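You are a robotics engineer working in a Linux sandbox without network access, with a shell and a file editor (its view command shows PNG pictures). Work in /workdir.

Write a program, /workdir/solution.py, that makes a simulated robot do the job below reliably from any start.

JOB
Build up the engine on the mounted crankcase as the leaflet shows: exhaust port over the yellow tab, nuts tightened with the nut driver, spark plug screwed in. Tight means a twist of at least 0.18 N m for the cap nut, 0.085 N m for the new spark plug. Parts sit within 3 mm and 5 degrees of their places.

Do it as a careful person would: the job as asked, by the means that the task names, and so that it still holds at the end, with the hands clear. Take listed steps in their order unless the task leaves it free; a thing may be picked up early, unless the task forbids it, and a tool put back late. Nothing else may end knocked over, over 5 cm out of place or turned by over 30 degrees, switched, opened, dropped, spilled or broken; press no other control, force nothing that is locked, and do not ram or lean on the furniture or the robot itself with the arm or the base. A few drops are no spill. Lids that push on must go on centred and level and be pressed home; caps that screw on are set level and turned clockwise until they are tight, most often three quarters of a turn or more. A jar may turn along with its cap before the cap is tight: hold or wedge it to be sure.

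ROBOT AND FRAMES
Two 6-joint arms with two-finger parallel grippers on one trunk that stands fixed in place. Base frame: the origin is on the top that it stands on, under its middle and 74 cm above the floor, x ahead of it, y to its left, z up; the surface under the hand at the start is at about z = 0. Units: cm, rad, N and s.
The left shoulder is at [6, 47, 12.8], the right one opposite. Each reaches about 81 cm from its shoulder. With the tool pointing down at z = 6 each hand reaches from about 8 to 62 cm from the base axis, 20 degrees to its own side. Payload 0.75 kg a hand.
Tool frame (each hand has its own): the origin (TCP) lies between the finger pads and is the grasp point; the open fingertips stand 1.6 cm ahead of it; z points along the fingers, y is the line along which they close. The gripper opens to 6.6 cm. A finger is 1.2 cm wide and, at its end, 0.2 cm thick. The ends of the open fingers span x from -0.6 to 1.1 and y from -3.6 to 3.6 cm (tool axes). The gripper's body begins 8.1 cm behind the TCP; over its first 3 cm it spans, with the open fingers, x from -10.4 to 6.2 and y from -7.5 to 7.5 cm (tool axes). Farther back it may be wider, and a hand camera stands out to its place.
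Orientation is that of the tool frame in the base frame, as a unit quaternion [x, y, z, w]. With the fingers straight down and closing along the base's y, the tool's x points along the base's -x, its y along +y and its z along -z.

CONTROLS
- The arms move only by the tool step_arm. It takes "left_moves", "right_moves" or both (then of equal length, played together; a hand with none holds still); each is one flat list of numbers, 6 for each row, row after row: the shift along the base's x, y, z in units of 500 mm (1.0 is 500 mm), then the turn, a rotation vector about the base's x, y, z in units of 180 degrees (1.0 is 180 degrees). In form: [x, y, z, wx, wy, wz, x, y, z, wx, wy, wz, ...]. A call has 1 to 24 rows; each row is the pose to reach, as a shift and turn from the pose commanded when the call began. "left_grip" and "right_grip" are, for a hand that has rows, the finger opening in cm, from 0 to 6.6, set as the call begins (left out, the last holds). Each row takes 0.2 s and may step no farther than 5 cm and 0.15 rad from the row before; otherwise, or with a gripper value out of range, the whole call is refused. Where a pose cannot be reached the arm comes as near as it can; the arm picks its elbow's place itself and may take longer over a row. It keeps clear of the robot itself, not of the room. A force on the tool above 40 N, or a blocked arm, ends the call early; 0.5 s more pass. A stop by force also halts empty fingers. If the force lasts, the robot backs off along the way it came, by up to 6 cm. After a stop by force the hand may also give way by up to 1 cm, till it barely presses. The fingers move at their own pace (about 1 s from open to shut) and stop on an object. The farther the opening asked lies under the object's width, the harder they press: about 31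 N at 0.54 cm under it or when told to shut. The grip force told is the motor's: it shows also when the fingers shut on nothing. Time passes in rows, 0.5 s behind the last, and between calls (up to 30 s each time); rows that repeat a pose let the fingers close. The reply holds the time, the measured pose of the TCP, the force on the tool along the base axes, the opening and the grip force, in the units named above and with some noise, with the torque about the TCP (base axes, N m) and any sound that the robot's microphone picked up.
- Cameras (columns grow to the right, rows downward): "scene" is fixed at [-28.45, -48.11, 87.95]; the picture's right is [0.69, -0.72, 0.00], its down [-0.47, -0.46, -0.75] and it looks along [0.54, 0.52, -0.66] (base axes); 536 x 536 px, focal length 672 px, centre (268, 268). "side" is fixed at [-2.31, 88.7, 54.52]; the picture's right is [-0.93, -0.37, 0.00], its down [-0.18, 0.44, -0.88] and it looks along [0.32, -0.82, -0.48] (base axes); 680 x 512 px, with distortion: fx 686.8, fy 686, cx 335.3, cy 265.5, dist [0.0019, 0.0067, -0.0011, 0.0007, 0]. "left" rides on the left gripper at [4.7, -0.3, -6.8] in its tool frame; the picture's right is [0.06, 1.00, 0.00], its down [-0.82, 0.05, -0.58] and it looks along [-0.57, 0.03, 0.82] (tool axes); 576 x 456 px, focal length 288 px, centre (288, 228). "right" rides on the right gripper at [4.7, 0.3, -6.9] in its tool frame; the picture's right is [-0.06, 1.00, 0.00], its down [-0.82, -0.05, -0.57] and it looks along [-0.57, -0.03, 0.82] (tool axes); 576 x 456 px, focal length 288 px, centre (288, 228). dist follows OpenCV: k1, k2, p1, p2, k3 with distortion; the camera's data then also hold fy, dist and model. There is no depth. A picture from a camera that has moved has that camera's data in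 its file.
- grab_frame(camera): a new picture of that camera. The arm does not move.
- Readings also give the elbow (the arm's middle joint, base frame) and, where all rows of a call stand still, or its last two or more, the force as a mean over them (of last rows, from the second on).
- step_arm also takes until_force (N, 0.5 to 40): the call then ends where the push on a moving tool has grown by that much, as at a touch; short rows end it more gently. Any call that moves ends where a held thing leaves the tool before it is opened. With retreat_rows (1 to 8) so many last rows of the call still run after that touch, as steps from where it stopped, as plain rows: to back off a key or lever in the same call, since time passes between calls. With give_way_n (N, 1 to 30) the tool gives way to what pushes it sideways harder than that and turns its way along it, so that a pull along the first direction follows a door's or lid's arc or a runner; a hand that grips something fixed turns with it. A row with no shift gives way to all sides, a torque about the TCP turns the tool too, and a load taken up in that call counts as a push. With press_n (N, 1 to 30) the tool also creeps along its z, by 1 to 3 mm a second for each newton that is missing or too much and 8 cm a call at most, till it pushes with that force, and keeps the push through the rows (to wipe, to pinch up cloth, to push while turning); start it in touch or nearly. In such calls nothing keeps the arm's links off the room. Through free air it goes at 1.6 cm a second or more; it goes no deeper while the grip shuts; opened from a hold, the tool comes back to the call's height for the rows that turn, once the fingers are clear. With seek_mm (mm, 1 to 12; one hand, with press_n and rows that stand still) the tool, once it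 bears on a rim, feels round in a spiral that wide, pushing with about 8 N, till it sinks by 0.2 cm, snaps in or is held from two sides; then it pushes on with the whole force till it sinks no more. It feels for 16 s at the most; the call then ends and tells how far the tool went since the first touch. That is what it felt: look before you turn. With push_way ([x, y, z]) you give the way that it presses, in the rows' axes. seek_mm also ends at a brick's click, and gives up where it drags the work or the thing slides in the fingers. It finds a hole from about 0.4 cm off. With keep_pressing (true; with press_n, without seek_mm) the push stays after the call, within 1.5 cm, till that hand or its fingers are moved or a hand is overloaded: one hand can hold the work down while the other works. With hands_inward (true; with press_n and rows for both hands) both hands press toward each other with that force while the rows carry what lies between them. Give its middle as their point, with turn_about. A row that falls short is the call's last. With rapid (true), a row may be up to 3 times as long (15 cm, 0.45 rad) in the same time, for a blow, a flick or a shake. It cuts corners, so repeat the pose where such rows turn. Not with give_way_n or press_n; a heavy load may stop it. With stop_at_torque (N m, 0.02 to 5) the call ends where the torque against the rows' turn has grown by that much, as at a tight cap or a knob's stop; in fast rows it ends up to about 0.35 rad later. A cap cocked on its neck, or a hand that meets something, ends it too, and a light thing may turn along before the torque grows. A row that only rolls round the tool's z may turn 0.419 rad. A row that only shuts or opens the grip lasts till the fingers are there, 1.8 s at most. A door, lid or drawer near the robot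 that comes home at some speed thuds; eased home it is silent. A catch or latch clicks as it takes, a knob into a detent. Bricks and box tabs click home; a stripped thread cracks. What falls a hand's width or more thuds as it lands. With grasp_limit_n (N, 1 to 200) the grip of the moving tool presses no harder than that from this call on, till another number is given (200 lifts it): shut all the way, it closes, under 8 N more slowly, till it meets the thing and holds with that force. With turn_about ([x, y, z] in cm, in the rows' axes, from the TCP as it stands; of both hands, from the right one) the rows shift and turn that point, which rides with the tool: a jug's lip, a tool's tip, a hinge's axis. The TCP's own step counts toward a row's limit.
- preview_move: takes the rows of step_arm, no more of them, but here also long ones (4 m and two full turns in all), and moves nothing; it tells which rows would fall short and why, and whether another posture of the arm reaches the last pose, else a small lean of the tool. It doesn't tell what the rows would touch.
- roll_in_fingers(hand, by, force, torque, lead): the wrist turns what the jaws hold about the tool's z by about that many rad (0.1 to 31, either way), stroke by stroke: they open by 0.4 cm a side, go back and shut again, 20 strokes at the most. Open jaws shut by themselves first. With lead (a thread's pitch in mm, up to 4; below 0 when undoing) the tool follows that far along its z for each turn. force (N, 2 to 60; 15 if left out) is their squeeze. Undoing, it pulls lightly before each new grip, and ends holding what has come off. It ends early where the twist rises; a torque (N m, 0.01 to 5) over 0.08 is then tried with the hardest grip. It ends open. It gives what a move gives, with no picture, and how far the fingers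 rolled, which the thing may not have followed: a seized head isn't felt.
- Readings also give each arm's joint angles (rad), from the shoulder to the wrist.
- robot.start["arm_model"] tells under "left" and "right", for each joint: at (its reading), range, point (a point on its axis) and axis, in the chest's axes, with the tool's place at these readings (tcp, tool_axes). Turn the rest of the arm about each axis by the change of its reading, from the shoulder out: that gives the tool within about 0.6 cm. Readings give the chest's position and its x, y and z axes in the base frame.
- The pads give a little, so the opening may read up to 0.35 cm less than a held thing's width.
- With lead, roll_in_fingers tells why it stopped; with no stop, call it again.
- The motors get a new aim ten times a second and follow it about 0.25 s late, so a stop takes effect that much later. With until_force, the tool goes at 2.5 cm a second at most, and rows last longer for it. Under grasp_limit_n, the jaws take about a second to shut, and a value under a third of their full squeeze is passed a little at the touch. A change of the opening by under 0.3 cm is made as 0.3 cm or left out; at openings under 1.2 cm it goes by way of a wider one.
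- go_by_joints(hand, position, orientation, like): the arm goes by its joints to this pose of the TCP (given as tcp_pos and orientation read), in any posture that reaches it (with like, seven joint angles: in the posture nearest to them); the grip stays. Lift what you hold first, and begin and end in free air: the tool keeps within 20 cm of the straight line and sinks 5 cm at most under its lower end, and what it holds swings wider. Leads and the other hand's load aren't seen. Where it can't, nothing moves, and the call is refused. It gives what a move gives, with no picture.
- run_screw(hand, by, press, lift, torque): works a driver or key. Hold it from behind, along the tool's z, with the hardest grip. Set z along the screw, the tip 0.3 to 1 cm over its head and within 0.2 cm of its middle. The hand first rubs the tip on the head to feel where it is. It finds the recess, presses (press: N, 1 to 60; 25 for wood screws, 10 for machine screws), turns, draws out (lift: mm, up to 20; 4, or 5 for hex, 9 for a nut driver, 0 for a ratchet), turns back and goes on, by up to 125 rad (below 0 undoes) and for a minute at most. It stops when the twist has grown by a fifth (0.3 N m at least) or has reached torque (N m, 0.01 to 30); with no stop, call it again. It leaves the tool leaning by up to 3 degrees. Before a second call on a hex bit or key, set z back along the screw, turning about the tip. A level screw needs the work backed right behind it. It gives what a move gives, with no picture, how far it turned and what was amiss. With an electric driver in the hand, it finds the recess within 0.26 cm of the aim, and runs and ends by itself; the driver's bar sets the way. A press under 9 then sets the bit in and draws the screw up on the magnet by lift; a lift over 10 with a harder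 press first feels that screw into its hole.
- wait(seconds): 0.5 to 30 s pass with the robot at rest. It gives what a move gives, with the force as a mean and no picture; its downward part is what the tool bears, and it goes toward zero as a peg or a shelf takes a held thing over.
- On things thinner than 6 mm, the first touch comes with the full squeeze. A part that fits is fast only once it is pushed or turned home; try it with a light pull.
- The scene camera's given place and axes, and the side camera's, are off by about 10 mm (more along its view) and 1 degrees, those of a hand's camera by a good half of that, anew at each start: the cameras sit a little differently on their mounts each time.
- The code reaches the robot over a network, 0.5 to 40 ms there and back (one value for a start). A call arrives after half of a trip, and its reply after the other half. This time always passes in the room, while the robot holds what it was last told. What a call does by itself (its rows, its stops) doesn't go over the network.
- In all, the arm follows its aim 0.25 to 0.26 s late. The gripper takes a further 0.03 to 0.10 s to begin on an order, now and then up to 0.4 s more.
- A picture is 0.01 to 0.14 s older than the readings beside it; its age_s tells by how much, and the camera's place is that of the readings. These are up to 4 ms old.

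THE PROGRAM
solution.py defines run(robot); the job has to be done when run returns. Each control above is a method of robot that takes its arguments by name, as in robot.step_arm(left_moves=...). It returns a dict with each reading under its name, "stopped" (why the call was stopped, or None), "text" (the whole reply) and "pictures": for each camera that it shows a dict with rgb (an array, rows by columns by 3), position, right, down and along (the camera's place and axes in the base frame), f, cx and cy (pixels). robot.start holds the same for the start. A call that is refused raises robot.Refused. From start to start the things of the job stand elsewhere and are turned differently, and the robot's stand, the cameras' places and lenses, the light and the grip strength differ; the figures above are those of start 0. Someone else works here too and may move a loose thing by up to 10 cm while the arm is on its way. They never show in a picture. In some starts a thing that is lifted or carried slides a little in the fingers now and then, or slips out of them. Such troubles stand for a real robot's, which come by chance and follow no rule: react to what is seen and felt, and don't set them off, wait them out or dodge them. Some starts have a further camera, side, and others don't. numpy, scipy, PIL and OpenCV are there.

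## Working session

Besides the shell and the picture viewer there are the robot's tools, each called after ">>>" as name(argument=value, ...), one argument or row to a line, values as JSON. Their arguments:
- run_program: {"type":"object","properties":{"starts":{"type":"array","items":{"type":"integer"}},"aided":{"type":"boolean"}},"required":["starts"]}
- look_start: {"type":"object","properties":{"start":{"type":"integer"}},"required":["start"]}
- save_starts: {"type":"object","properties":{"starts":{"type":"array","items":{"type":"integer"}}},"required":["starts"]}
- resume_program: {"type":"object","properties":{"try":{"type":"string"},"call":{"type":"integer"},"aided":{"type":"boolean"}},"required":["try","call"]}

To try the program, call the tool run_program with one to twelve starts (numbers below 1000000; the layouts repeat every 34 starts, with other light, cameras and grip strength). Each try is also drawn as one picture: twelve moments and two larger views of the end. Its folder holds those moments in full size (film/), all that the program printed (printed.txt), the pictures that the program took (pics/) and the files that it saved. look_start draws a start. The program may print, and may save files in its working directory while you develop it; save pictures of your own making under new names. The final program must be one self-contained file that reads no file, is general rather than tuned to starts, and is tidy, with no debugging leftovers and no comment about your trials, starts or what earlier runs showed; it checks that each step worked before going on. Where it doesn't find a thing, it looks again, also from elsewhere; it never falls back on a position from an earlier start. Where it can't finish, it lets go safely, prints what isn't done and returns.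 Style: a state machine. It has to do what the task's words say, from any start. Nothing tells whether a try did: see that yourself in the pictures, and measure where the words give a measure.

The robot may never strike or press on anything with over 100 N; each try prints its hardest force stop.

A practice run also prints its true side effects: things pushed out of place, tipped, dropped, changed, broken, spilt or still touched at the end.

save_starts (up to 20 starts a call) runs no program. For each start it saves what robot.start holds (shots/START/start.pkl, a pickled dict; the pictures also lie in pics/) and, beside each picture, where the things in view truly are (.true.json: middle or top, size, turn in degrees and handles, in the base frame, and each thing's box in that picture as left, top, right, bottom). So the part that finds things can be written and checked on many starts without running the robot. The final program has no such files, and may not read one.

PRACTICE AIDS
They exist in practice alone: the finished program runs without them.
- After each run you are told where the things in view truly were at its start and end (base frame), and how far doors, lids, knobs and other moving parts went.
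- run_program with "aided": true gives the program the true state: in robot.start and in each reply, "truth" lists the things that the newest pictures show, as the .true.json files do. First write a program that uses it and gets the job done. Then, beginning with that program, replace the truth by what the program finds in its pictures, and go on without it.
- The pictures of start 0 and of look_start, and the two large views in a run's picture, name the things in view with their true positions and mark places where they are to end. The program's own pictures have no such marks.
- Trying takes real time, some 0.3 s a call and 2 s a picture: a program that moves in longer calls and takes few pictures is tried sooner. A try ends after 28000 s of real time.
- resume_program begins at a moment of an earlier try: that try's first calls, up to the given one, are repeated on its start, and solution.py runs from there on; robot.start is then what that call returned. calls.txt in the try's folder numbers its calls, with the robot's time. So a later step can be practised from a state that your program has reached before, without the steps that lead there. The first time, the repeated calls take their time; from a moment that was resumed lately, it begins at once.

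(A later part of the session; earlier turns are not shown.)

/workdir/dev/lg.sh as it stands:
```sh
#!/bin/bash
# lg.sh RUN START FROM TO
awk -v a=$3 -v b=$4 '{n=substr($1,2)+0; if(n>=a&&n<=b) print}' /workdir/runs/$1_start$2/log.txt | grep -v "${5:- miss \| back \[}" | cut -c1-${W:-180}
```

```bash
cd /workdir; for s in 0 1 2 5 8 10 11 13 22 23 31; do echo "-- $s"; awk '/== put start cap|== put screw/{f=1} /== (advance|take|recover|screw)/{f=0} f' runs/017_start$s/log.txt | grep "probe\|pulled\|off seat\|sought\|TROUBLE\|entered" | awk '{ $1="";$2=""; printf "%s |", $0; if($3=="off"||$3=="TROUBLE") print ""}' | sed 's/asked -0.3//g; s/  */ /g; s/\[ /[/g' | cut -c1-260; done
```

```text
-- 0
 probe [-0.06 -0.03 0.21] [8.3 -15.1 8.4] | entered [-0.03 -0.04 0.18] [-0.32 -0.51 -44.97] [5. -11.7 4.6] | pulled 0.09 [-1.5 9. -20. ] 1.4 | off seat [0.02 0.04 0.33] [0.04 0.08 -0.72] |
 probe [-0.03 0.12 0.07] [11.1 20.6 6. ] | entered [0.09 0.06 0.06] [0.39 0.02 -44.92] [-3.4 -11. -0.1] | pulled 0.008 [-7. -23.1 -11.5] 1.23 | off seat [0.12 0. 0.15] [0.41 -1.03 0.65] |
 probe [-0.06 0.06 0.14] [7.4 17.1 6. ] | entered [-0. 0.05 0.14] [0.35 -0.02 -44.86] [-5.8 -17.3 -2.9] | pulled 0.008 [-3.8 -15.5 -11.6] 1.23 | off seat [0.03 -0. 0.25] [1.33 -0.9 -0.39] |
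 probe [0.01 -0.01 0.15] [9. -15.3 7.8] | entered [0. -0.06 0.16] [-0.23 -0.48 -44.78] [2.5 -0.4 12.6] | pulled 0.008 [-10. 16.3 -13.9] 1.23 | off seat [0.07 -0.03 0. ] [0.36 -0.53 -0.49] |
 TROUBLE the left arm was stopped on its way |
 TROUBLE the left arm was stopped on its way |
 TROUBLE the left arm was stopped on its way |
 TROUBLE the left arm was stopped on its way |
 TROUBLE the left arm was stopped on its way |
 TROUBLE the left arm was stopped on its way |
-- 1
 probe [-0.05 0. 0.19] [8.4 19.2 9.5] | entered [0.03 0.03 0.19] [0.48 0.25 -45.13] [-9.6 -17.9 -5.2] | pulled 0.001 [-10.6 -22.8 -15.5] 1.25 | off seat [0.02 0.03 0.18] [0.42 -0.17 -0.58] |
 TROUBLE the cap nut 2 can't be put in its place as it is held |
 TROUBLE the cap nut 2 can't be put in its place as it is held |
 off seat [8.13 -33.79 -17.32] [0.03 0.07 0.77] |
 probe [0.04 0.07 0.21] [11. 19.3 7.9] | entered [0.07 0.04 0.18] [0.28 0.11 -45.1 ] [3.3 9.6 14.8] | pulled 0.011 [-7.7 -20.4 -13.1] 1.25 | off seat [-0. -0.01 0.28] [0.45 0.02 -0.25] |
 probe [-0.01 -0.05 0.21] [0.5 0.4 2.9] | entered [-0. -0.04 0.17] [0.8 -0.06 -45.05] [6.3 8.8 3.1] | pulled 0.124 [-0.9 2.9 -20.7] 1.4 | off seat [-0.05 0.03 0.04] [1.87 1.66 1.39] |
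 probe [-0.01 -0.03 0.2 ] [2.4 -0.2 14.5] | entered [-0.02 -0.04 0.19] [-0.58 -0.3 -44.96] [-10.5 10.9 -3.1] | pulled 0.015 [-13.2 13.8 -14.7] 1.4 | off seat [0.05 -0.07 0.19] [-0.82 -0.09 -5.12] |
-- 2
 probe [0.07 0.12 0.24] [3.9 6.7 18.2] | entered [0.04 0.15 0.2 ] [1.02 0.01 -44.76] [7.7 16.2 6. ] | pulled 0.328 [-5.2 -7.5 -20.7] 1.23 | off seat [-0.04 0.01 0.46] [0.75 -0.22 0.62] |
 probe [0.05 0.06 -0.21] [6.2 -0.5 9.7] | TROUBLE the hand was stopped at the place of the spark plug |
 TROUBLE the left arm was stopped on its way |
 probe [-0.01 -0.07 0.13] [-0.8 -2.4 7.7] | entered [0.02 0.05 -0.27] [-0.17 0.28 -44.87] [0.4 -9.4 -2.2] | pulled 0.422 [-1.6 1.3 -7.4] 2.05 | probe [0.02 -0. 0.16] [-2.1 2. 7.1] | entered [-0.07 0.08 -0.26] [-0.35 -0.05 -45.28] [1. -11.3 -2.1] | pulled 0.555
-- 5
 probe [-0.07 0.04 0.17] [3.2 -14.6 7.1] | entered [-0.07 -0. 0.16] [-0.44 -0.2 -44.89] [5.2 -14.3 6. ] | pulled -0.002 [-3.3 15.1 -12.6] 1.26 | off seat [0.02 0.01 0.05] [-0.45 0.38 -0.1 ] |
 probe [-0.09 0.03 0.4 ] [5. 14.6 7.4] | entered [-0.06 -0.03 0.42] [0.58 0.12 -44.82] [-3.6 -10.9 2.4] | pulled -0.003 [-4. -16.6 -14.1] 1.26 | off seat [0.01 0.03 0.15] [0.67 0.75 -0.91] |
 probe [-0.01 -0.07 0.13] [1.5 -9.9 12. ] | entered [-0.01 -0.08 0.11] [-0.32 -0.26 -45.04] [3.4 -8.5 13. ] | pulled 0.009 [-2.9 11.2 -16.6] 1.26 | off seat [0.04 0.02 0.15] [0.18 -0.37 0.49] |
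 probe [-0.14 0.01 0.12] [5. 13.9 6.4] | entered [-0.13 0. 0.1 ] [0.2 0.22 -44.95] [-7.5 -15.2 -2.4] | pulled 0.002 [-8.2 -16. -14. ] 1.41 | off seat [-0.04 -0.02 0.18] [0.21 0.74 1.17] |
 probe [0.03 0. -0.32] [-1.2 0.9 3.5] | entered [-0.04 0.03 -0.45] [0.06 0.51 -44.93] [1.8 -10.5 -2.8] | pulled 0.025 [4. -1.2 -12.5] 2.07 |
-- 8
 TROUBLE the cap nut 1 can't be put in its place as it is held |
 TROUBLE the cap nut 1 can't be put in its place as it is held |
 off seat [15.71 -19.71 -17.28] [-0.1 0.12 0.04] |
 probe [-0.1 0. 0.23] [2.4 18.8 8.4] | entered [-0.11 0.03 0.19] [0.78 0.26 -44.72] [0.6 14.1 2.7] | pulled 0.007 [-4.3 -19.4 -13.5] 1.24 | off seat [-0.02 0.01 0.4 ] [0.09 -0.44 0.79] |
 probe [-0.04 0.06 0.15] [-0.1 0.7 18.1] | entered [-0.06 0.01 0.13] [-0.37 -0.19 -45.01] [-3.6 10.9 1.4] | pulled 0.024 [-4. 5.8 -22.3] 1.24 | off seat [-0.04 -0.01 0.27] [-0.34 0.15 0.42] |
 probe [-0.07 -0.01 0.31] [3. 18.5 6.7] | entered [-0.06 0.02 0.27] [0.38 0.33 -44.61] [-2.8 -19.2 -2.2] | pulled 0.009 [-1.4 -20.1 -12.8] 1.41 | off seat [0.01 -0.01 0.17] [0.21 0.19 0.64] |
 probe [0.05 0.08 0.15] [6.5 -14.9 7.3] | entered [-0.01 -0.01 0.18] [-0.5 -0.16 -44.98] [-4.2 13. 0.2] | pulled 0.711 [-5. 16.7 -7. ] 1.24 | probe [0.07 0.02 0.11] [7. -13.7 10.9] | entered [0.04 -0.01 0.07] [-0.57 -0.44 -44.83] [-5. 15.2 -2.1] | pulled -0.00
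 probe [0.02 0.03 -0.34] [-1.4 2.4 5.5] | entered [0.07 0.02 -0.35] [0.11 -0.22 -44.86] [-6.1 6. -0.1] | pulled 0.027 [-1.2 -2.2 -15. ] 2.06 | off seat [-0.08 -0.13 -0.65] [0.17 -0.72 0.54] |
-- 10
 probe [0.05 0.06 0.18] [9.6 13.9 6.5] | entered [0.06 0.07 0.15] [0.75 -0.21 -45.02] [7.9 12.4 5.6] | pulled 0.681 [-6.3 -7.1 -22.9] 1.23 | probe [-0.05 0.01 1.09] [6.4 8.9 27.2] | entered [0. 0.13 1.09] [2.04 -0.2 -45.14] [9.4 10.7 13.1] | pulled 0.848 [-6.5
 probe [0.06 -0.01 -0.19] [1.8 -0.3 6.7] | entered [0.07 0.04 -0.23] [-0.11 -0.47 -44.95] [-12.7 14.8 -5.4] | pulled 0.309 [-12. 14.4 -6.8] 2.05 | off seat [0.08 -0.08 -0.07] [-0.45 0.21 -1.9 ] |
-- 11
 probe [-0.05 0.03 0.08] [6.1 8.2 5.7] | entered [-0.05 0.03 0.04] [0.43 0.03 -44.86] [-4.7 -6.2 3.7] | pulled 0.006 [-8.9 -12.1 -13.8] 1.25 | off seat [0.03 0.01 0.25] [-0.01 -0.04 0.02] |
 probe [0. 0.01 0.23] [0.3 1.5 -0.2] | entered [-0. -0.04 0.21] [0.35 -0.2 -45.04] [-8.1 -14. 0.5] | pulled 0.016 [-9.4 -18.6 -12. ] 1.25 | off seat [-0.01 0.05 -0.01] [-0.36 0.05 0.04] |
 probe [-0.04 -0.06 0.21] [2.7 5.9 17.5] | entered [-0.09 -0.11 0.2 ] [0.22 -0.04 -44.91] [4.2 9.7 6.1] | pulled 0.17 [-7.1 -9.9 -21.6] 1.26 | off seat [0.02 0.05 0.21] [-0.35 -0.09 -0.57] |
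 probe [-0.03 0.05 0.13] [-2.3 -2.7 9.6] | entered [-0.06 0.02 0.14] [0.46 0.05 -45. ] [7.8 3. 2.4] | pulled 0.038 [-0.1 4.7 -17.5] 1.25 | off seat [0.05 0.05 0.04] [-0.35 -0.06 -0.49] |
-- 13
 probe [-0.03 0.02 0.22] [2.3 3.2 10.1] | entered [-0.04 0.03 0.19] [1.01 -0.1 -44.91] [7.8 12.8 7.6] | pulled 0.038 [-7. -9.1 -26.7] 1.39 | off seat [0. 0.07 0.29] [1.55 -0.95 -1.42] |
 probe [-0.03 0.03 0.18] [7. 12.1 0.9] | entered [-0.06 0.05 0.14] [0.8 -0.12 -44.81] [11.6 19.6 8.7] | pulled 0.019 [-12.2 -15.2 -14.1] 1.22 | off seat [-0.05 0.04 0.43] [0.28 -1.16 0.58] |
 probe [0.09 0.01 0.26] [-2.1 -3.7 -7.9] | TROUBLE the hand was stopped at the place of the cap nut 3 |
 probe [-0.05 -0.01 0.22] [2.8 7.9 19.9] | entered [-0.09 -0.01 0.18] [0.44 -0.01 -44.78] [-8.4 -12.7 -1.2] | pulled 0.008 [-9.1 -15.1 -12.9] 1.22 | off seat [0.01 0.01 0.29] [0.13 -0.42 1.32] |
 probe [-0.05 0.14 0.18] [9.6 12.9 6.6] | entered [-0.07 0.17 0.14] [0.48 -0.25 -44.83] [-5.8 -7.3 1.3] | pulled 0.009 [-9.4 -12.5 -12.7] 1.22 | off seat [-0.02 0.01 0.1 ] [-0.13 0.7 0.72] |
-- 22
 probe [0.1 -0.01 0.29] [3.8 12.1 6.6] | entered [0.14 -0.03 0.25] [0.67 0.02 -44.93] [4.9 7.6 10.5] | pulled 0.078 [-3.5 -9.1 -24.3] 1.25 | off seat [-0. 0. 0.31] [0.34 -0.2 -0.3 ] |
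 probe [0.07 -0.08 0.16] [7.3 14.4 7.7] | entered [0.07 -0.08 0.14] [0.69 -0.29 -44.88] [2.2 2.8 -2.4] | pulled 0.001 [-4.2 -14.9 -14. ] 1.25 | off seat [-0.03 0.03 0.43] [0.03 -0.67 0.55] |
 probe [0.13 -0. 0.19] [5.4 18.4 6.6] | entered [0.12 0.03 0.16] [0.66 0.19 -45.02] [-3.9 -12.3 0.8] | pulled -0.0 [-4.7 -14.9 -13.9] 1.25 | off seat [-0.01 0.03 0.17] [0.26 0.29 0.11] |
 probe [0.07 0.07 0.16] [7.9 10.3 8.6] | entered [0.08 0.07 0.16] [0.71 0.11 -44.83] [6.4 9.2 4.7] | pulled 0.111 [-2.5 5. -24.4] 1.25 | off seat [0.04 0.04 0.33] [0.94 -0.71 -1.64] |
 probe [-0.07 0.01 -0.21] [0.1 -0.1 3.5] | entered [-0.07 0.04 -0.35] [-0.14 0.43 -44.51] [1.5 -7.9 -2.5] | pulled 0.036 [2. -7.2 -15.6] 2.04 | off seat [-0.11 0.01 -0.15] [-0.2 -0.02 -0.32] |
-- 23
 probe [0.05 0.02 0.13] [9.3 17.3 6. ] | entered [0.05 0.03 0.12] [0.69 -0.12 -44.92] [-0.3 -0.1 1.3] | pulled 0.009 [-8.9 -19.4 -13.7] 1.22 | off seat [0.04 0. 0.31] [-0.5 0.02 -0.87] |
 probe [0.05 0.05 0.17] [11.7 18.5 9.2] | entered [0.04 0.05 0.17] [0.63 0.14 -44.6 ] [-8.6 -16.8 -5.5] | pulled 0.011 [-9.7 -18.3 -13.3] 1.22 | off seat [0.01 -0.04 0.51] [0.39 -0.67 1.53] |
 probe [-0.14 -0.09 0.95] [3.5 -5.6 17.7] | entered [-0.23 0.02 0.94] [-1.13 -0.88 -45.05] [-9.5 13.3 4.7] | pulled 0.011 [-10.6 15.6 -14.5] 1.19 | off seat [-0.04 -0.09 0.59] [-1.45 -0.62 -0.17] |
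 probe [0.06 0.01 -0.29] [2. 0.5 5.2] | entered [-0.02 -0.03 -0.31] [-0.04 0.1 -45.06] [8.1 8.3 -0.7] | pulled 0.385 [-0.6 1.4 -8.1] 2.05 | off seat [0.05 -0.07 -0.28] [0.52 0.32 -0.16] |
-- 31
 probe [-0.03 0.1 0.18] [3.3 20.5 8.2] | entered [-0.03 0.07 0.16] [0.62 0.06 -44.92] [0. 9. 13.7] | pulled 0.006 [-3.5 -21.1 -14.7] 1.25 | off seat [-0.02 0.02 0.1 ] [0.09 0.33 0.03] |
 probe [-0.06 -0.05 0.18] [2.6 11.1 -0.7] | entered [-0.14 -0.01 0.12] [0.42 0.18 -44.57] [-2.7 -17.8 -3.8] | pulled 0.004 [-2.7 -18.9 -12.8] 1.25 | off seat [-0.04 -0.03 0.31] [0.65 -0.55 -0.72] |
 probe [-0.06 -0.01 0.21] [3.4 18. 6.7] | entered [-0. -0.03 0.21] [0.21 0.01 -44.85] [-0.5 5.5 15.5] | pulled 0.016 [-1.4 -21.8 -12.9] 1.25 | off seat [-0.02 -0.02 0.5 ] [0.66 -0.77 -0.26] |
 probe [-0.04 -0.01 -0.16] [-0.2 -2.1 5.1] | entered [0.03 -0.04 -0.21] [0.15 -0.18 -44.86] [4. 10.3 -0.6] | pulled 0.39 [0.6 0.6 -7.6] 2.07 | off seat [0.05 -0.11 -0.16] [0.32 -0.04 1.05] |
```

```bash
cd /workdir; dev/lg.sh 017 0 459 506; echo; dev/lg.sh 017 22 438 520; echo; dev/lg.sh 017 13 592 640
```

```text
[459 760s]    truth [29.8, 4.8, 23.6] [16.7, 30.5] yaw 135.0 tilt 0 mine [30.07  4.71 23.54]
[459 760s] confirm nut driver 0.829 315.159 tint 1.0 [-0.01  0.06  0.03] [ 0.04 -0.13 -0.42]
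[459 760s] == decide tighten cap nut 1
[459 760s] off seat [-0.01  0.06 -0.6 ] [  0.07  -0.12 -29.65]
[459 760s] == advance tighten cap nut 1
[459 760s] SNAP 9 call 459 real 1835
[459 760s] == decide tighten cap nut 2
[459 760s] off seat [-4.3  -4.3  -0.66] [  0.     0.   -16.03]
[459 760s] == take tighten cap nut 2
[459 760s] plan left 0.282 2.58 0.0 tilts 15.0 15.0 True
[462 766s]    truth [29.8, 4.8, 23.6] [16.7, 30.5] yaw 135.0 tilt 0 mine [30.07  4.71 23.54]
[462 766s] confirm nut driver 0.867 234.859 tint 1.0 [-0.06  0.06  0.01] [0.06 0.12 0.61]
[467 775s] gripped 2.53 2.58 [ 0.05 -0.16  0.18]
[469 776s]    truth [29.7, 4.8, 27.0] [20.1, 34.0] yaw 136.0 tilt 1 mine [29.87  4.76 26.97]
[469 776s] in hand [ 0.08 -0.14  0.01] [ 1.24  0.01 -0.17] 0.905 129.421 2.53
[469 776s] == put tighten cap nut 2
[472 779s]    truth [34.3, 9.1, 27.7] [20.8, 34.6] yaw 150.0 tilt 0 mine [34.51  8.93 27.65]
[472 779s] in hand [ 0.02 -0.02  0.  ] [0.06 0.07 0.05] 0.92 132.46 2.53
[472 779s] head [ 0.09 -0.01  0.02] -0.235 0.747 179.967
[481 788s] probe [-0.06 -0.03  1.14] asked 0.8 [ 6.9 -8.8  6.3]
[482 791s] entered [-0.14 -0.04 -0.1 ] [ -0.28  -0.11 -60.09] [-12.   12.3  -6.8]
[483 791s]    truth [34.2, 9.1, 24.2] [17.3, 31.1] yaw 90.0 tilt 0 mine [34.32  8.99 24.15]
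[483 791s] in hand [-0.7  -0.01 -0.24] [ 0.13 -6.08  0.05] 0.728 59.0 2.53
[484 794s] released [ 0.53  0.35 -0.18] [ 0.02  0.03 -0.13]
[487 799s]    truth [33.9, 9.4, 24.2] [17.2, 31.2] yaw 90.0 tilt 4 mine [34.32  9.   24.16]
[487 799s] confirm nut driver 0.446 85.72 tint 1.0 [-0.36  0.21  0.69] [-0.42 -0.24  1.26]
[487 799s] == decide tighten cap nut 2
[487 799s] off seat [0.24 0.52 0.7 ] [ 2.27 -5.54  0.86]
[487 799s] == take tighten cap nut 2
[487 799s] plan left 0.269 2.58 0.0 tilts 13.969 15.0 True
[491 806s]    truth [34.2, 9.1, 24.2] [17.3, 31.1] yaw 97.0 tilt 0 mine [33.94  9.24 24.86]
[491 806s] confirm nut driver 0.362 120.943 tint 1.0 [ 0.18 -0.45  0.01] [ -0.06   0.05 -10.  ]
[491 806s] TROUBLE the nut driver is not where it was
[491 806s] == recover tighten cap nut 2
[492 807s]    anchor [0.   0.03 0.04] [ 0.03 -0.03  0.08]
[493 808s]    anchor [ 0.16 -0.12  0.13] [-0.   -0.   -0.17]
[493 808s] == find tighten cap nut 2
[497 814s]    truth [34.2, 9.1, 24.2] [17.3, 31.1] yaw 97.0 tilt 0 mine [33.94  9.24 24.86]
[497 814s] confirm nut driver 0.341 134.859 tint 1.0 [-0.41  0.08 -0.03] [ -0.6    0.97 -12.95]
[497 814s] == search tighten cap nut 2
[500 820s]    look
[503 825s]   > step_arm {'left_grip': 6.6} | stopped in row 5 (left hand): the force on the tool passed its limit at 49 N (the readings are from after the stop); the commanded pose
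[503 825s] TROUBLE the left arm was stopped on its way
[503 825s] == recover tighten cap nut 2
[504 826s]    anchor [-0.04  0.04  0.11] [ 0.03  0.03 -0.1 ]
[505 826s]    anchor [-0.13  0.07 -0.06] [0.04 0.34 0.11]
[505 826s] == find tighten cap nut 2
[505 826s] == search tighten cap nut 2

[438 789s]    truth [24.2, -0.8, 23.6] [16.7, 30.5] yaw -73.0 tilt 0 mine [24.11 -0.84 23.54]
[438 789s] confirm nut driver 0.804 114.206 tint 1.0 [0.05 0.1  0.08] [ 0.54 -0.11 -0.26]
[438 789s] == decide tighten cap nut 2
[438 789s] off seat [ 0.05  0.1  -0.55] [  0.56   0.03 -28.52]
[438 789s] == advance tighten cap nut 2
[438 789s] SNAP 10 call 438 real 1900
[438 789s] == decide tighten cap nut 3
[438 789s] off seat [ 4.3  -0.   -0.62] [ 0.    0.   16.92]
[438 789s] == take tighten cap nut 3
[438 789s] plan right 0.318 2.58 0.0 tilts 15.0 15.0 True
[441 796s]    truth [24.2, -0.8, 23.6] [16.7, 30.5] yaw -73.0 tilt 0 mine [24.11 -0.84 23.54]
[441 796s] confirm nut driver 0.835 232.982 tint 1.0 [-0.03 -0.01  0.01] [0.07 0.07 0.04]
[447 805s] gripped 2.52 2.58 [-0.01  0.02  0.04]
[449 807s]    truth [24.1, -0.9, 27.2] [20.3, 34.1] yaw -73.0 tilt 0 mine [24.02 -0.91 27.09]
[449 807s] in hand [ 0.18 -0.    0.01] [0.02 1.62 0.02] 0.606 138.769 2.52
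[449 807s] == put tighten cap nut 3
[452 810s]    truth [19.8, -0.7, 27.5] [20.6, 34.5] yaw -30.0 tilt 1 mine [19.83 -0.73 27.43]
[452 810s] in hand [ 0.03 -0.01  0.01] [ 0.02  0.27 -0.29] 0.571 131.24 2.52
[452 810s] head [-0.01 -0.   -0.03] -0.437 0.712 76.866
[463 821s] probe [ 0.07 -0.07  1.28] asked 0.8 [ 3.5 10.8  8.7]
[464 824s] entered [0.05 0.04 1.11] [  1.78   0.24 -59.89] [ -2.9 -12.3   3. ]
[465 824s]    truth [19.8, -1.0, 25.4] [18.5, 32.4] yaw -90.0 tilt 2 mine [19.76 -1.   25.28]
[465 824s] in hand [ 0.11  0.01 -0.09] [-0.07  0.81  0.09] 0.585 136.965 2.52
[467 827s]    truth [19.8, -0.8, 27.5] [20.6, 34.4] yaw -30.0 tilt 0 mine [19.81 -0.85 27.66]
[467 827s] in hand [0.2  0.02 0.04] [-0.1   0.72  0.07] 0.58 135.649 2.52
[467 827s] head [ 0.02  0.   -0.03] -0.221 0.699 71.946
[475 835s] probe [ 0.   -0.05  1.51] asked 0.8 [4.3 9.8 9. ]
[476 838s] entered [0.14 0.07 1.26] [  2.21   0.11 -60.01] [ -2.1 -11.6   6.1]
[477 838s]    truth [19.9, -1.0, 25.4] [18.5, 32.4] yaw -90.0 tilt 1 mine [19.84 -1.01 25.42]
[477 838s] in hand [ 0.4  -0.01 -0.04] [-0.1   3.47 -0.95] 0.617 161.767 2.52
[479 841s]    truth [20.0, -0.9, 27.5] [20.5, 34.4] yaw -30.0 tilt 2 mine [19.96 -0.91 27.4 ]
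[479 841s] in hand [-0.12  0.    0.04] [ 0.03 -0.95  0.43] 0.547 145.506 2.52
[479 841s] head [ 0.02 -0.01 -0.01] -0.186 0.649 62.905
[490 852s] probe [ 0.02 -0.04  1.18] asked 0.8 [4.8 9.8 7.9]
[491 855s] entered [0.18 0.16 1.14] [  2.05   0.09 -59.85] [ -2.1 -12.5   4.6]
[492 855s]    truth [19.9, -0.9, 25.4] [18.5, 32.3] yaw -90.0 tilt 1 mine [19.88 -0.92 25.32]
[492 855s] in hand [ 0.41 -0.02 -0.18] [ 0.09  3.29 -0.59] 0.64 156.12 2.52
[494 857s]    truth [19.9, -0.9, 27.7] [20.8, 34.7] yaw -31.0 tilt 2 mine [19.89 -0.96 27.62]
[494 857s] in hand [ 0.05 -0.01 -0.02] [ 0.04  0.36 -0.16] 0.586 142.958 2.52
[494 857s] head [ 0.02  0.02 -0.03] -0.041 0.542 44.462
[505 868s] probe [ 0.05 -0.08  1.35] asked 0.8 [ 3.8 10.4  7.3]
[506 886s]   > step_arm {'press_n': 7, 'push_way': [0, 0, -1], 'seek_mm': 4} | None | the right tool went since the first touch: [-0.19, -0.01, -0.47]
[507 886s]    anchor [0.   0.   0.02] [-0.04 -0.05  0.  ]
[507 886s] sought [0.09 0.35 0.9 ]
[508 889s] entered [0.26 0.04 0.06] [  0.96  -0.07 -60.02] [ 1.3 -5.9 -4.2]
[509 889s]    truth [20.0, -0.9, 24.6] [17.6, 31.5] yaw -91.0 tilt 2 mine [20.01 -0.89 24.23]
[509 889s] in hand [ 0.37  0.06 -0.5 ] [-0.5   4.01  0.04] 0.727 195.553 2.52
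[510 891s] released [-0.58 -0.28  0.22] [-0.27 -0.06 -0.13]
[512 894s]    truth [19.9, -0.8, 24.2] [17.3, 31.1] yaw -92.0 tilt 0 mine [19.95 -0.91 24.51]
[512 894s] confirm nut driver 0.524 98.991 tint 1.0 [-0.07  0.02  0.33] [-0.12 -1.12 -1.98]
[512 894s] == decide tighten cap nut 3
[512 894s] off seat [-0.31 -0.14  0.69] [-0.82  2.01 -1.86]
[512 894s] == take tighten cap nut 3
[512 894s] plan right 0.309 2.58 0.0 tilts 12.843 15.0 True
[516 903s]    truth [19.9, -0.8, 24.2] [17.3, 31.1] yaw -92.0 tilt 0 mine [19.75 -0.89 24.85]
[516 903s] confirm nut driver 0.578 82.11 tint 1.0 [0.03 0.1  0.  ] [ 0.19 -0.17  2.31]
[520 910s] gripped 2.54 2.58 [ 0.01 -0.05 -0.05]

[592 1109s]    truth [34.2, -10.1, 23.6] [16.7, 30.5] yaw -63.0 tilt 0 mine [34.12 -9.94 23.54]
[592 1109s] confirm nut driver 0.8 255.295 tint 1.0 [-0.05 -0.01  0.04] [-0.05  0.08  0.86]
[592 1109s] == decide tighten cap nut 4
[592 1109s] off seat [-0.05 -0.01 -0.59] [-0.03  0.09 26.77]
[592 1109s] == advance tighten cap nut 4
[592 1109s] SNAP 12 call 592 real 2652
[592 1109s] == decide put the driver back
[592 1109s] off seat [ 1.46 45.51 15.05] [  0.15  -0.01 -10.15]
[592 1109s] == take put the driver back
[592 1109s] plan right 0.271 2.58 0.0 tilts 15.0 14.86 True
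[595 1115s]    truth [34.2, -10.1, 23.6] [16.7, 30.5] yaw -63.0 tilt 0 mine [34.12 -9.94 23.54]
[595 1115s] confirm nut driver 0.754 205.086 tint 1.0 [ 0.12 -0.04 -0.01] [-0.26 -0.23 -0.87]
[599 1122s] gripped 2.52 2.58 [0.07 0.03 0.  ]
[601 1124s]    truth [34.1, -10.2, 27.1] [20.1, 34.0] yaw -63.0 tilt 1 mine [34.18 -9.93 26.99]
[601 1124s] in hand [ 0.11  0.06 -0.12] [-0.14  0.07 -0.68] 0.478 42.086 2.52
[601 1124s] == put put the driver back
[606 1136s]    truth [32.5, -55.9, 12.8] [5.9, 19.7] yaw 7.0 tilt 1 mine [ 32.63 -55.54  12.95]
[606 1136s] in hand [-0.21 -0.13  0.13] [ 0.86 -0.22  0.28] 0.913 83.121 2.52
[606 1136s] confirm driver stand 0.75 45.0 tint 0.731 [-0.05  0.01  0.01] [-0.01 -0.01  0.27]
[616 1145s] probe [0.15 0.2  2.27] asked 1.75 [ 0.7 -0.3 21.6]
[616 1145s] entered [0.15 0.2  2.27] [ 0.44 -0.12 -0.32] [ 0.7 -0.3 21.6]
[617 1145s]    truth [32.7, -55.5, 10.9] [3.9, 17.9] yaw 7.0 tilt 3 mine [ 32.75 -55.27  10.77]
[617 1145s] in hand [-0.36 -0.04 -0.14] [ 0.2  -2.86  0.75] 0.948 68.288 2.52
[619 1147s]    truth [32.6, -55.7, 12.8] [5.8, 19.8] yaw 7.0 tilt 3 mine [ 32.55 -55.49  12.74]
[619 1147s] in hand [ 0.01 -0.06 -0.  ] [ 0.33 -0.02 -0.09] 0.847 61.017 2.52
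[619 1147s] confirm driver stand 0.759 44.0 tint 0.728 [-0.    0.01  0.01] [ 0.01 -0.05  0.01]
[623 1152s] probe [0.18 0.17 2.28] asked 1.75 [ 0.2 -0.6 24.4]
[623 1152s] entered [0.18 0.17 2.28] [ 0.43 -0.2  -0.2 ] [ 0.2 -0.6 24.4]
[624 1152s]    truth [32.8, -55.5, 10.9] [3.9, 17.8] yaw 7.0 tilt 2 mine [ 32.8  -55.3   10.78]
[624 1152s] in hand [ 0.2  -0.01  0.03] [ 0.03 -0.04  0.52] 0.95 76.0 2.52
[626 1153s]    truth [32.7, -55.7, 12.9] [5.9, 19.9] yaw 7.0 tilt 2 mine [ 32.75 -55.24  12.83]
[626 1153s] in hand [ 0.06 -0.    0.02] [-0.04  0.21  0.15] 0.95 76.0 2.52
[626 1153s] confirm driver stand 0.679 38.0 tint 0.735 [ 0.02 -0.02  0.  ] [-0.   -0.01  0.12]
[634 1161s] probe [ 0.1  -0.01  2.28] asked 1.75 [-0.2 -1.9 23.1]
[635 1178s]   > step_arm {'press_n': 7, 'push_way': [0, 0, -1], 'seek_mm': 4} | None | the right tool went since the first touch: [-0.56, -0.3, -0.28] stops so far: 1, the hardest 
[636 1179s]    anchor [-0.02 -0.    0.01] [-0.01 -0.03 -0.01]
[636 1179s] sought [-0.39 -0.29  2.04]
[636 1179s] entered [-0.39 -0.29  2.04] [ 0.16 -0.58  0.07] [-1.   2.  -1.5]
[637 1179s]    truth [32.1, -56.2, 10.9] [4.0, 17.8] yaw 9.0 tilt 1 mine [ 32.21 -55.76  10.53]
[637 1179s] in hand [-0.08 -0.13 -0.04] [ 0.78  1.02 -1.34] 0.841 69.767 2.52
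[640 1192s]   > step_arm {'press_n': 8, 'push_way': [0, 0, -1], 'seek_mm': 3} | stopped in row 2 (right hand): it sank and bears again, or is held from two sides; the commanded pos
```

```bash
cd /workdir; dev/lg.sh 017 22 520 560 | head -50; echo; dev/lg.sh 017 13 640 660|head -30; echo; dev/lg.sh 017 11 578 670 | head -90
```

```text
[520 910s] gripped 2.54 2.58 [ 0.01 -0.05 -0.05]
[522 912s]    truth [19.8, -0.7, 26.5] [19.5, 33.4] yaw -91.0 tilt 1 mine [19.73 -0.78 27.12]
[522 912s] in hand [0.15 0.14 0.07] [-1.1   0.32  0.62] 0.601 55.9 2.54
[522 912s] == put tighten cap nut 3
[524 913s]    truth [19.8, -0.8, 26.9] [20.0, 33.9] yaw -91.0 tilt 2 mine [19.88 -0.83 27.54]
[524 913s] in hand [ 1.85  0.19 -0.05] [-1.55 11.93 -0.03] 0.501 84.596 2.54
[524 913s] head [0.01 0.07 0.12] -0.725 0.671 158.271
[533 922s] probe [-0.01  0.03  0.86] asked 0.8 [ 4.1 17.3  8.7]
[534 925s] entered [-0.12  0.03 -0.28] [ -0.06   0.04 -59.84] [ -4.3 -15.   -9.1]
[535 925s]    truth [19.2, -0.4, 23.2] [16.0, 30.3] yaw -150.0 tilt 11 mine [19.7  -0.74 24.04]
[535 925s] in hand [-1.45 -0.16 -0.12] [ 1.13 -9.17  0.21] 0.612 77.689 2.54
[536 928s] released [-1.37  0.78 -0.18] [-0.04 -0.07  0.05]
[538 932s]    truth [5.4, 14.8, 1.3] [-0.6, 3.3] yaw -80.0 tilt 90 mine [19.4  -0.54 24.01]
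[538 932s] confirm nut driver 0.169 26.652 tint 0.048 [-0.01  0.11  0.01] [ 0.06  0.91 -3.72]
[538 932s] == find tighten cap nut 3
[541 937s]    truth [5.4, 14.8, 1.3] [-0.6, 3.3] yaw -80.0 tilt 90 mine [19.4  -0.54 24.01]
[541 937s] confirm nut driver 0.1 41.186 tint -0.221 [0.7  0.05 0.02] [-0.11  0.06  9.56]
[541 937s] == search tighten cap nut 3
[544 940s]    look
[548 948s]    look
[553 958s]    look
[553 958s] located nut driver 0.031 0.058
[556 964s]    truth [5.4, 14.8, 1.3] [-0.6, 3.3] yaw -80.0 tilt 90 mine [ 8.19 -1.08  6.91]
[556 964s] confirm nut driver 0.084 33.959 tint 0.924 [-0.41  0.1   0.  ] [-0.04  0.14  0.47]
[559 972s]    look

[640 1192s]   > step_arm {'press_n': 8, 'push_way': [0, 0, -1], 'seek_mm': 3} | stopped in row 2 (right hand): it sank and bears again, or is held from two sides; the commanded pos
[641 1193s]    anchor [-0.01  0.   -0.  ] [-0. -0. -0.]
[641 1193s] pressed [0.75 0.94 0.58]
[647 1200s] released [-1.48 -0.43 -0.98] [-1.11 -0.29 -1.04]
[649 1203s]    truth [44.7, -55.4, 1.3] [0.0, 2.6] yaw 157.0 tilt 90 mine [ 32.66 -55.43   8.49]
[649 1203s] confirm nut driver 0.321 74.213 tint -0.902 [-0.23 -0.38 -0.29] [-0.25  1.88  4.13]
[649 1203s] == find put the driver back
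[652 1208s]    truth [44.7, -55.4, 1.3] [0.0, 2.6] yaw 157.0 tilt 90 mine [ 32.66 -55.43   8.49]
[652 1208s] confirm nut driver 0.144 59.185 tint 0.228 [-0.06  0.05  0.06] [ 0.07  0.21 -1.57]
[652 1208s] == search put the driver back
[655 1214s]    look
[657 1216s]    look
[659 1219s]    look

[578 1094s]    truth [34.2, -10.1, 23.6] [16.7, 30.5] yaw 14.0 tilt 0 mine [ 34.44 -10.17  23.57]
[578 1094s] confirm nut driver 0.839 319.803 tint 1.0 [ 0.01 -0.01  0.05] [0.   0.04 1.08]
[578 1094s] == decide tighten cap nut 4
[578 1094s] off seat [ 0.01 -0.01 -0.58] [ 0.01  0.04 29.62]
[578 1094s] == advance tighten cap nut 4
[578 1094s] SNAP 12 call 578 real 2765
[578 1094s] == decide put the driver back
[578 1094s] off seat [-13.43  38.55  15.18] [  0.05   0.06 -17.78]
[578 1094s] == take put the driver back
[578 1094s] plan right 0.183 2.58 0.0 tilts 15.0 14.927 True
[581 1101s]    truth [34.2, -10.1, 23.6] [16.7, 30.5] yaw 14.0 tilt 0 mine [ 34.44 -10.17  23.57]
[581 1101s] confirm nut driver 0.889 243.688 tint 1.0 [0.11 0.04 0.  ] [ 0.09 -0.38 -0.49]
[585 1109s] gripped 2.54 2.58 [ 0.03  0.07 -0.02]
[587 1111s]    truth [34.2, -10.2, 27.2] [20.2, 34.1] yaw 14.0 tilt 1 mine [ 34.57 -10.17  27.13]
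[587 1111s] in hand [0.08 0.04 0.06] [ 0.22  0.9  -0.28] 0.719 66.872 2.54
[587 1111s] == put put the driver back
[591 1120s]    truth [47.9, -48.5, 12.8] [5.9, 19.7] yaw 152.0 tilt 1 mine [ 47.92 -48.52  12.7 ]
[591 1120s] in hand [-0.04  0.07 -0.02] [-0.39 -0.23  0.27] 0.647 58.866 2.54
[591 1120s] confirm driver stand 0.735 47.067 tint 0.0 [0.12 0.13 0.01] [-0.03  0.02  0.3 ]
[598 1127s] probe [0.13 0.04 2.42] asked 1.75 [ 1.4 -1.8 13.3]
[598 1127s] entered [0.13 0.04 2.42] [0.09 0.1  0.11] [ 1.4 -1.8 13.3]
[599 1127s]    truth [48.0, -48.5, 10.9] [4.0, 17.8] yaw 152.0 tilt 1 mine [ 48.14 -48.55  10.82]
[599 1127s] in hand [0.11 0.03 0.  ] [0.09 0.56 0.14] 0.73 70.095 2.54
[601 1128s]    truth [47.8, -48.6, 12.6] [5.7, 19.6] yaw 152.0 tilt 2 mine [ 47.92 -48.57  12.59]
[601 1128s] in hand [-0.01 -0.03 -0.01] [ 0.17 -0.07 -0.06] 0.717 75.279 2.54
[601 1128s] confirm driver stand 0.724 45.629 tint 0.0 [ 0.   -0.    0.01] [-0.01  0.01  0.01]
[613 1140s] probe [ 0.15 -0.04  2.37] asked 1.75 [ 7.9 -1.3 16.4]
[613 1140s] entered [ 0.15 -0.04  2.37] [-0.03 -0.67  0.1 ] [ 7.9 -1.3 16.4]
[614 1140s]    truth [47.8, -48.8, 10.9] [3.9, 17.8] yaw 152.0 tilt 1 mine [ 47.94 -48.75  10.77]
[614 1140s] in hand [ 0.09 -0.02 -0.  ] [ 0.27  0.51 -0.04] 0.678 68.511 2.54
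[616 1142s]    truth [47.8, -48.6, 12.6] [5.7, 19.5] yaw 152.0 tilt 2 mine [ 47.87 -48.55  12.52]
[616 1142s] in hand [0.01 0.01 0.01] [-0.04  0.07 -0.05] 0.733 74.081 2.54
[616 1142s] confirm driver stand 0.748 47.127 tint 0.0 [-0. -0.  0.] [-0.06 -0.   -0.01]
[623 1149s] probe [ 0.22 -0.01  2.4 ] asked 1.75 [ 4.5 -1.2 18.3]
[624 1166s]   > step_arm {'press_n': 7, 'push_way': [0, 0, -1], 'seek_mm': 4} | None | the right tool went since the first touch: [0.54, -0.02, -0.47]
[625 1166s]    anchor [-0.01 -0.02  0.02] [0.01 0.06 0.  ]
[625 1166s] sought [ 0.71 -0.02  1.97]
[625 1166s] entered [ 0.71 -0.02  1.97] [ 0.06 -0.38  0.32] [-1.5 -0.2 -0.9]
[626 1166s]    truth [48.4, -48.8, 10.9] [4.0, 17.9] yaw 152.0 tilt 3 mine [ 48.53 -48.73  10.37]
[626 1166s] in hand [ 0.18  0.04 -0.22] [ 0.32  0.35 -1.59] 0.611 61.133 2.54
[628 1168s]    truth [47.6, -48.9, 13.0] [6.0, 20.0] yaw 151.0 tilt 3 mine [ 47.7  -48.77  12.63]
[628 1168s] in hand [-0.05  0.04 -0.1 ] [-0.39 -0.5   1.06] 0.597 57.938 2.54
[628 1168s] confirm driver stand 0.726 47.164 tint 0.0 [ 0.02 -0.   -0.  ] [ 0.03 -0.02 -0.1 ]
[639 1179s] probe [ 0.12 -0.15  2.27] asked 1.75 [ 1.9 -1.3 10. ]
[640 1196s]   > step_arm {'press_n': 7, 'push_way': [0, 0, -1], 'seek_mm': 4} | None | the right tool went since the first touch: [0.42, 0.35, -0.72]
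[641 1197s]    anchor [ 0.01 -0.02  0.01] [ 0.02 -0.07  0.11]
[641 1197s] sought [0.6  0.21 1.55]
[641 1197s] entered [0.6  0.21 1.55] [-0.2  -0.81  0.57] [ 1.5 -0.6  1. ]
[642 1197s]    truth [48.3, -48.7, 10.8] [3.8, 17.9] yaw 151.0 tilt 7 mine [ 48.4  -48.49   9.94]
[642 1197s] in hand [ 0.76 -0.22 -0.03] [ 1.26  5.56 -0.5 ] 0.584 76.496 2.54
[645 1214s]   > step_arm {'press_n': 8, 'push_way': [0, 0, -1], 'seek_mm': 3} | stopped in row 2 (right hand): it sank and bears again, or is held from two sides; the commanded pos
[646 1215s]    anchor [-0.01 -0.    0.02] [0.01 0.06 0.  ]
[646 1215s] pressed [ 0.77 -0.83  0.47]
[650 1235s]   > step_arm {'press_n': 8, 'push_way': [0, 0, -1], 'seek_mm': 3} | stopped in row 2 (right hand): it sank and bears again, or is held from two sides; the commanded pos
[651 1236s]    anchor [-0.01 -0.    0.01] [0.01 0.11 0.01]
[651 1236s] pressed [ 0.58 -0.46 -0.31]
[654 1239s] released [-0.26  0.16 -0.17] [-0.17  0.23  0.06]
[656 1242s]    truth [48.4, -49.2, 9.7] [2.8, 16.6] yaw 152.0 tilt 28 mine [ 47.87 -48.71   8.4 ]
[656 1242s] confirm nut driver 0.208 59.373 tint 1.0 [ 0.18 -0.04 -0.14] [-0.08  1.23  7.38]
[656 1242s] == find put the driver back
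[659 1246s]    truth [48.4, -49.2, 9.7] [2.8, 16.6] yaw 152.0 tilt 28 mine [ 47.87 -48.71   8.4 ]
[659 1246s] confirm nut driver 0.149 58.43 tint 0.403 [ 0.13  0.63 -0.01] [ 0.14 -0.04 -2.6 ]
[659 1246s] == search put the driver back
[661 1248s]    look
[663 1252s]    look
[666 1259s]    look
[666 1259s] located nut driver 0.413 0.055
[669 1265s]    truth [52.9, -47.7, 3.3] [-0.2, 6.8] yaw 56.0 tilt 109 mine [ 51.56 -52.09   6.91]
[669 1265s] confirm nut driver 0.073 27.042 tint 0.361 [-0.58  0.39 -0.03] [ 0.2  -0.16  3.99]
```

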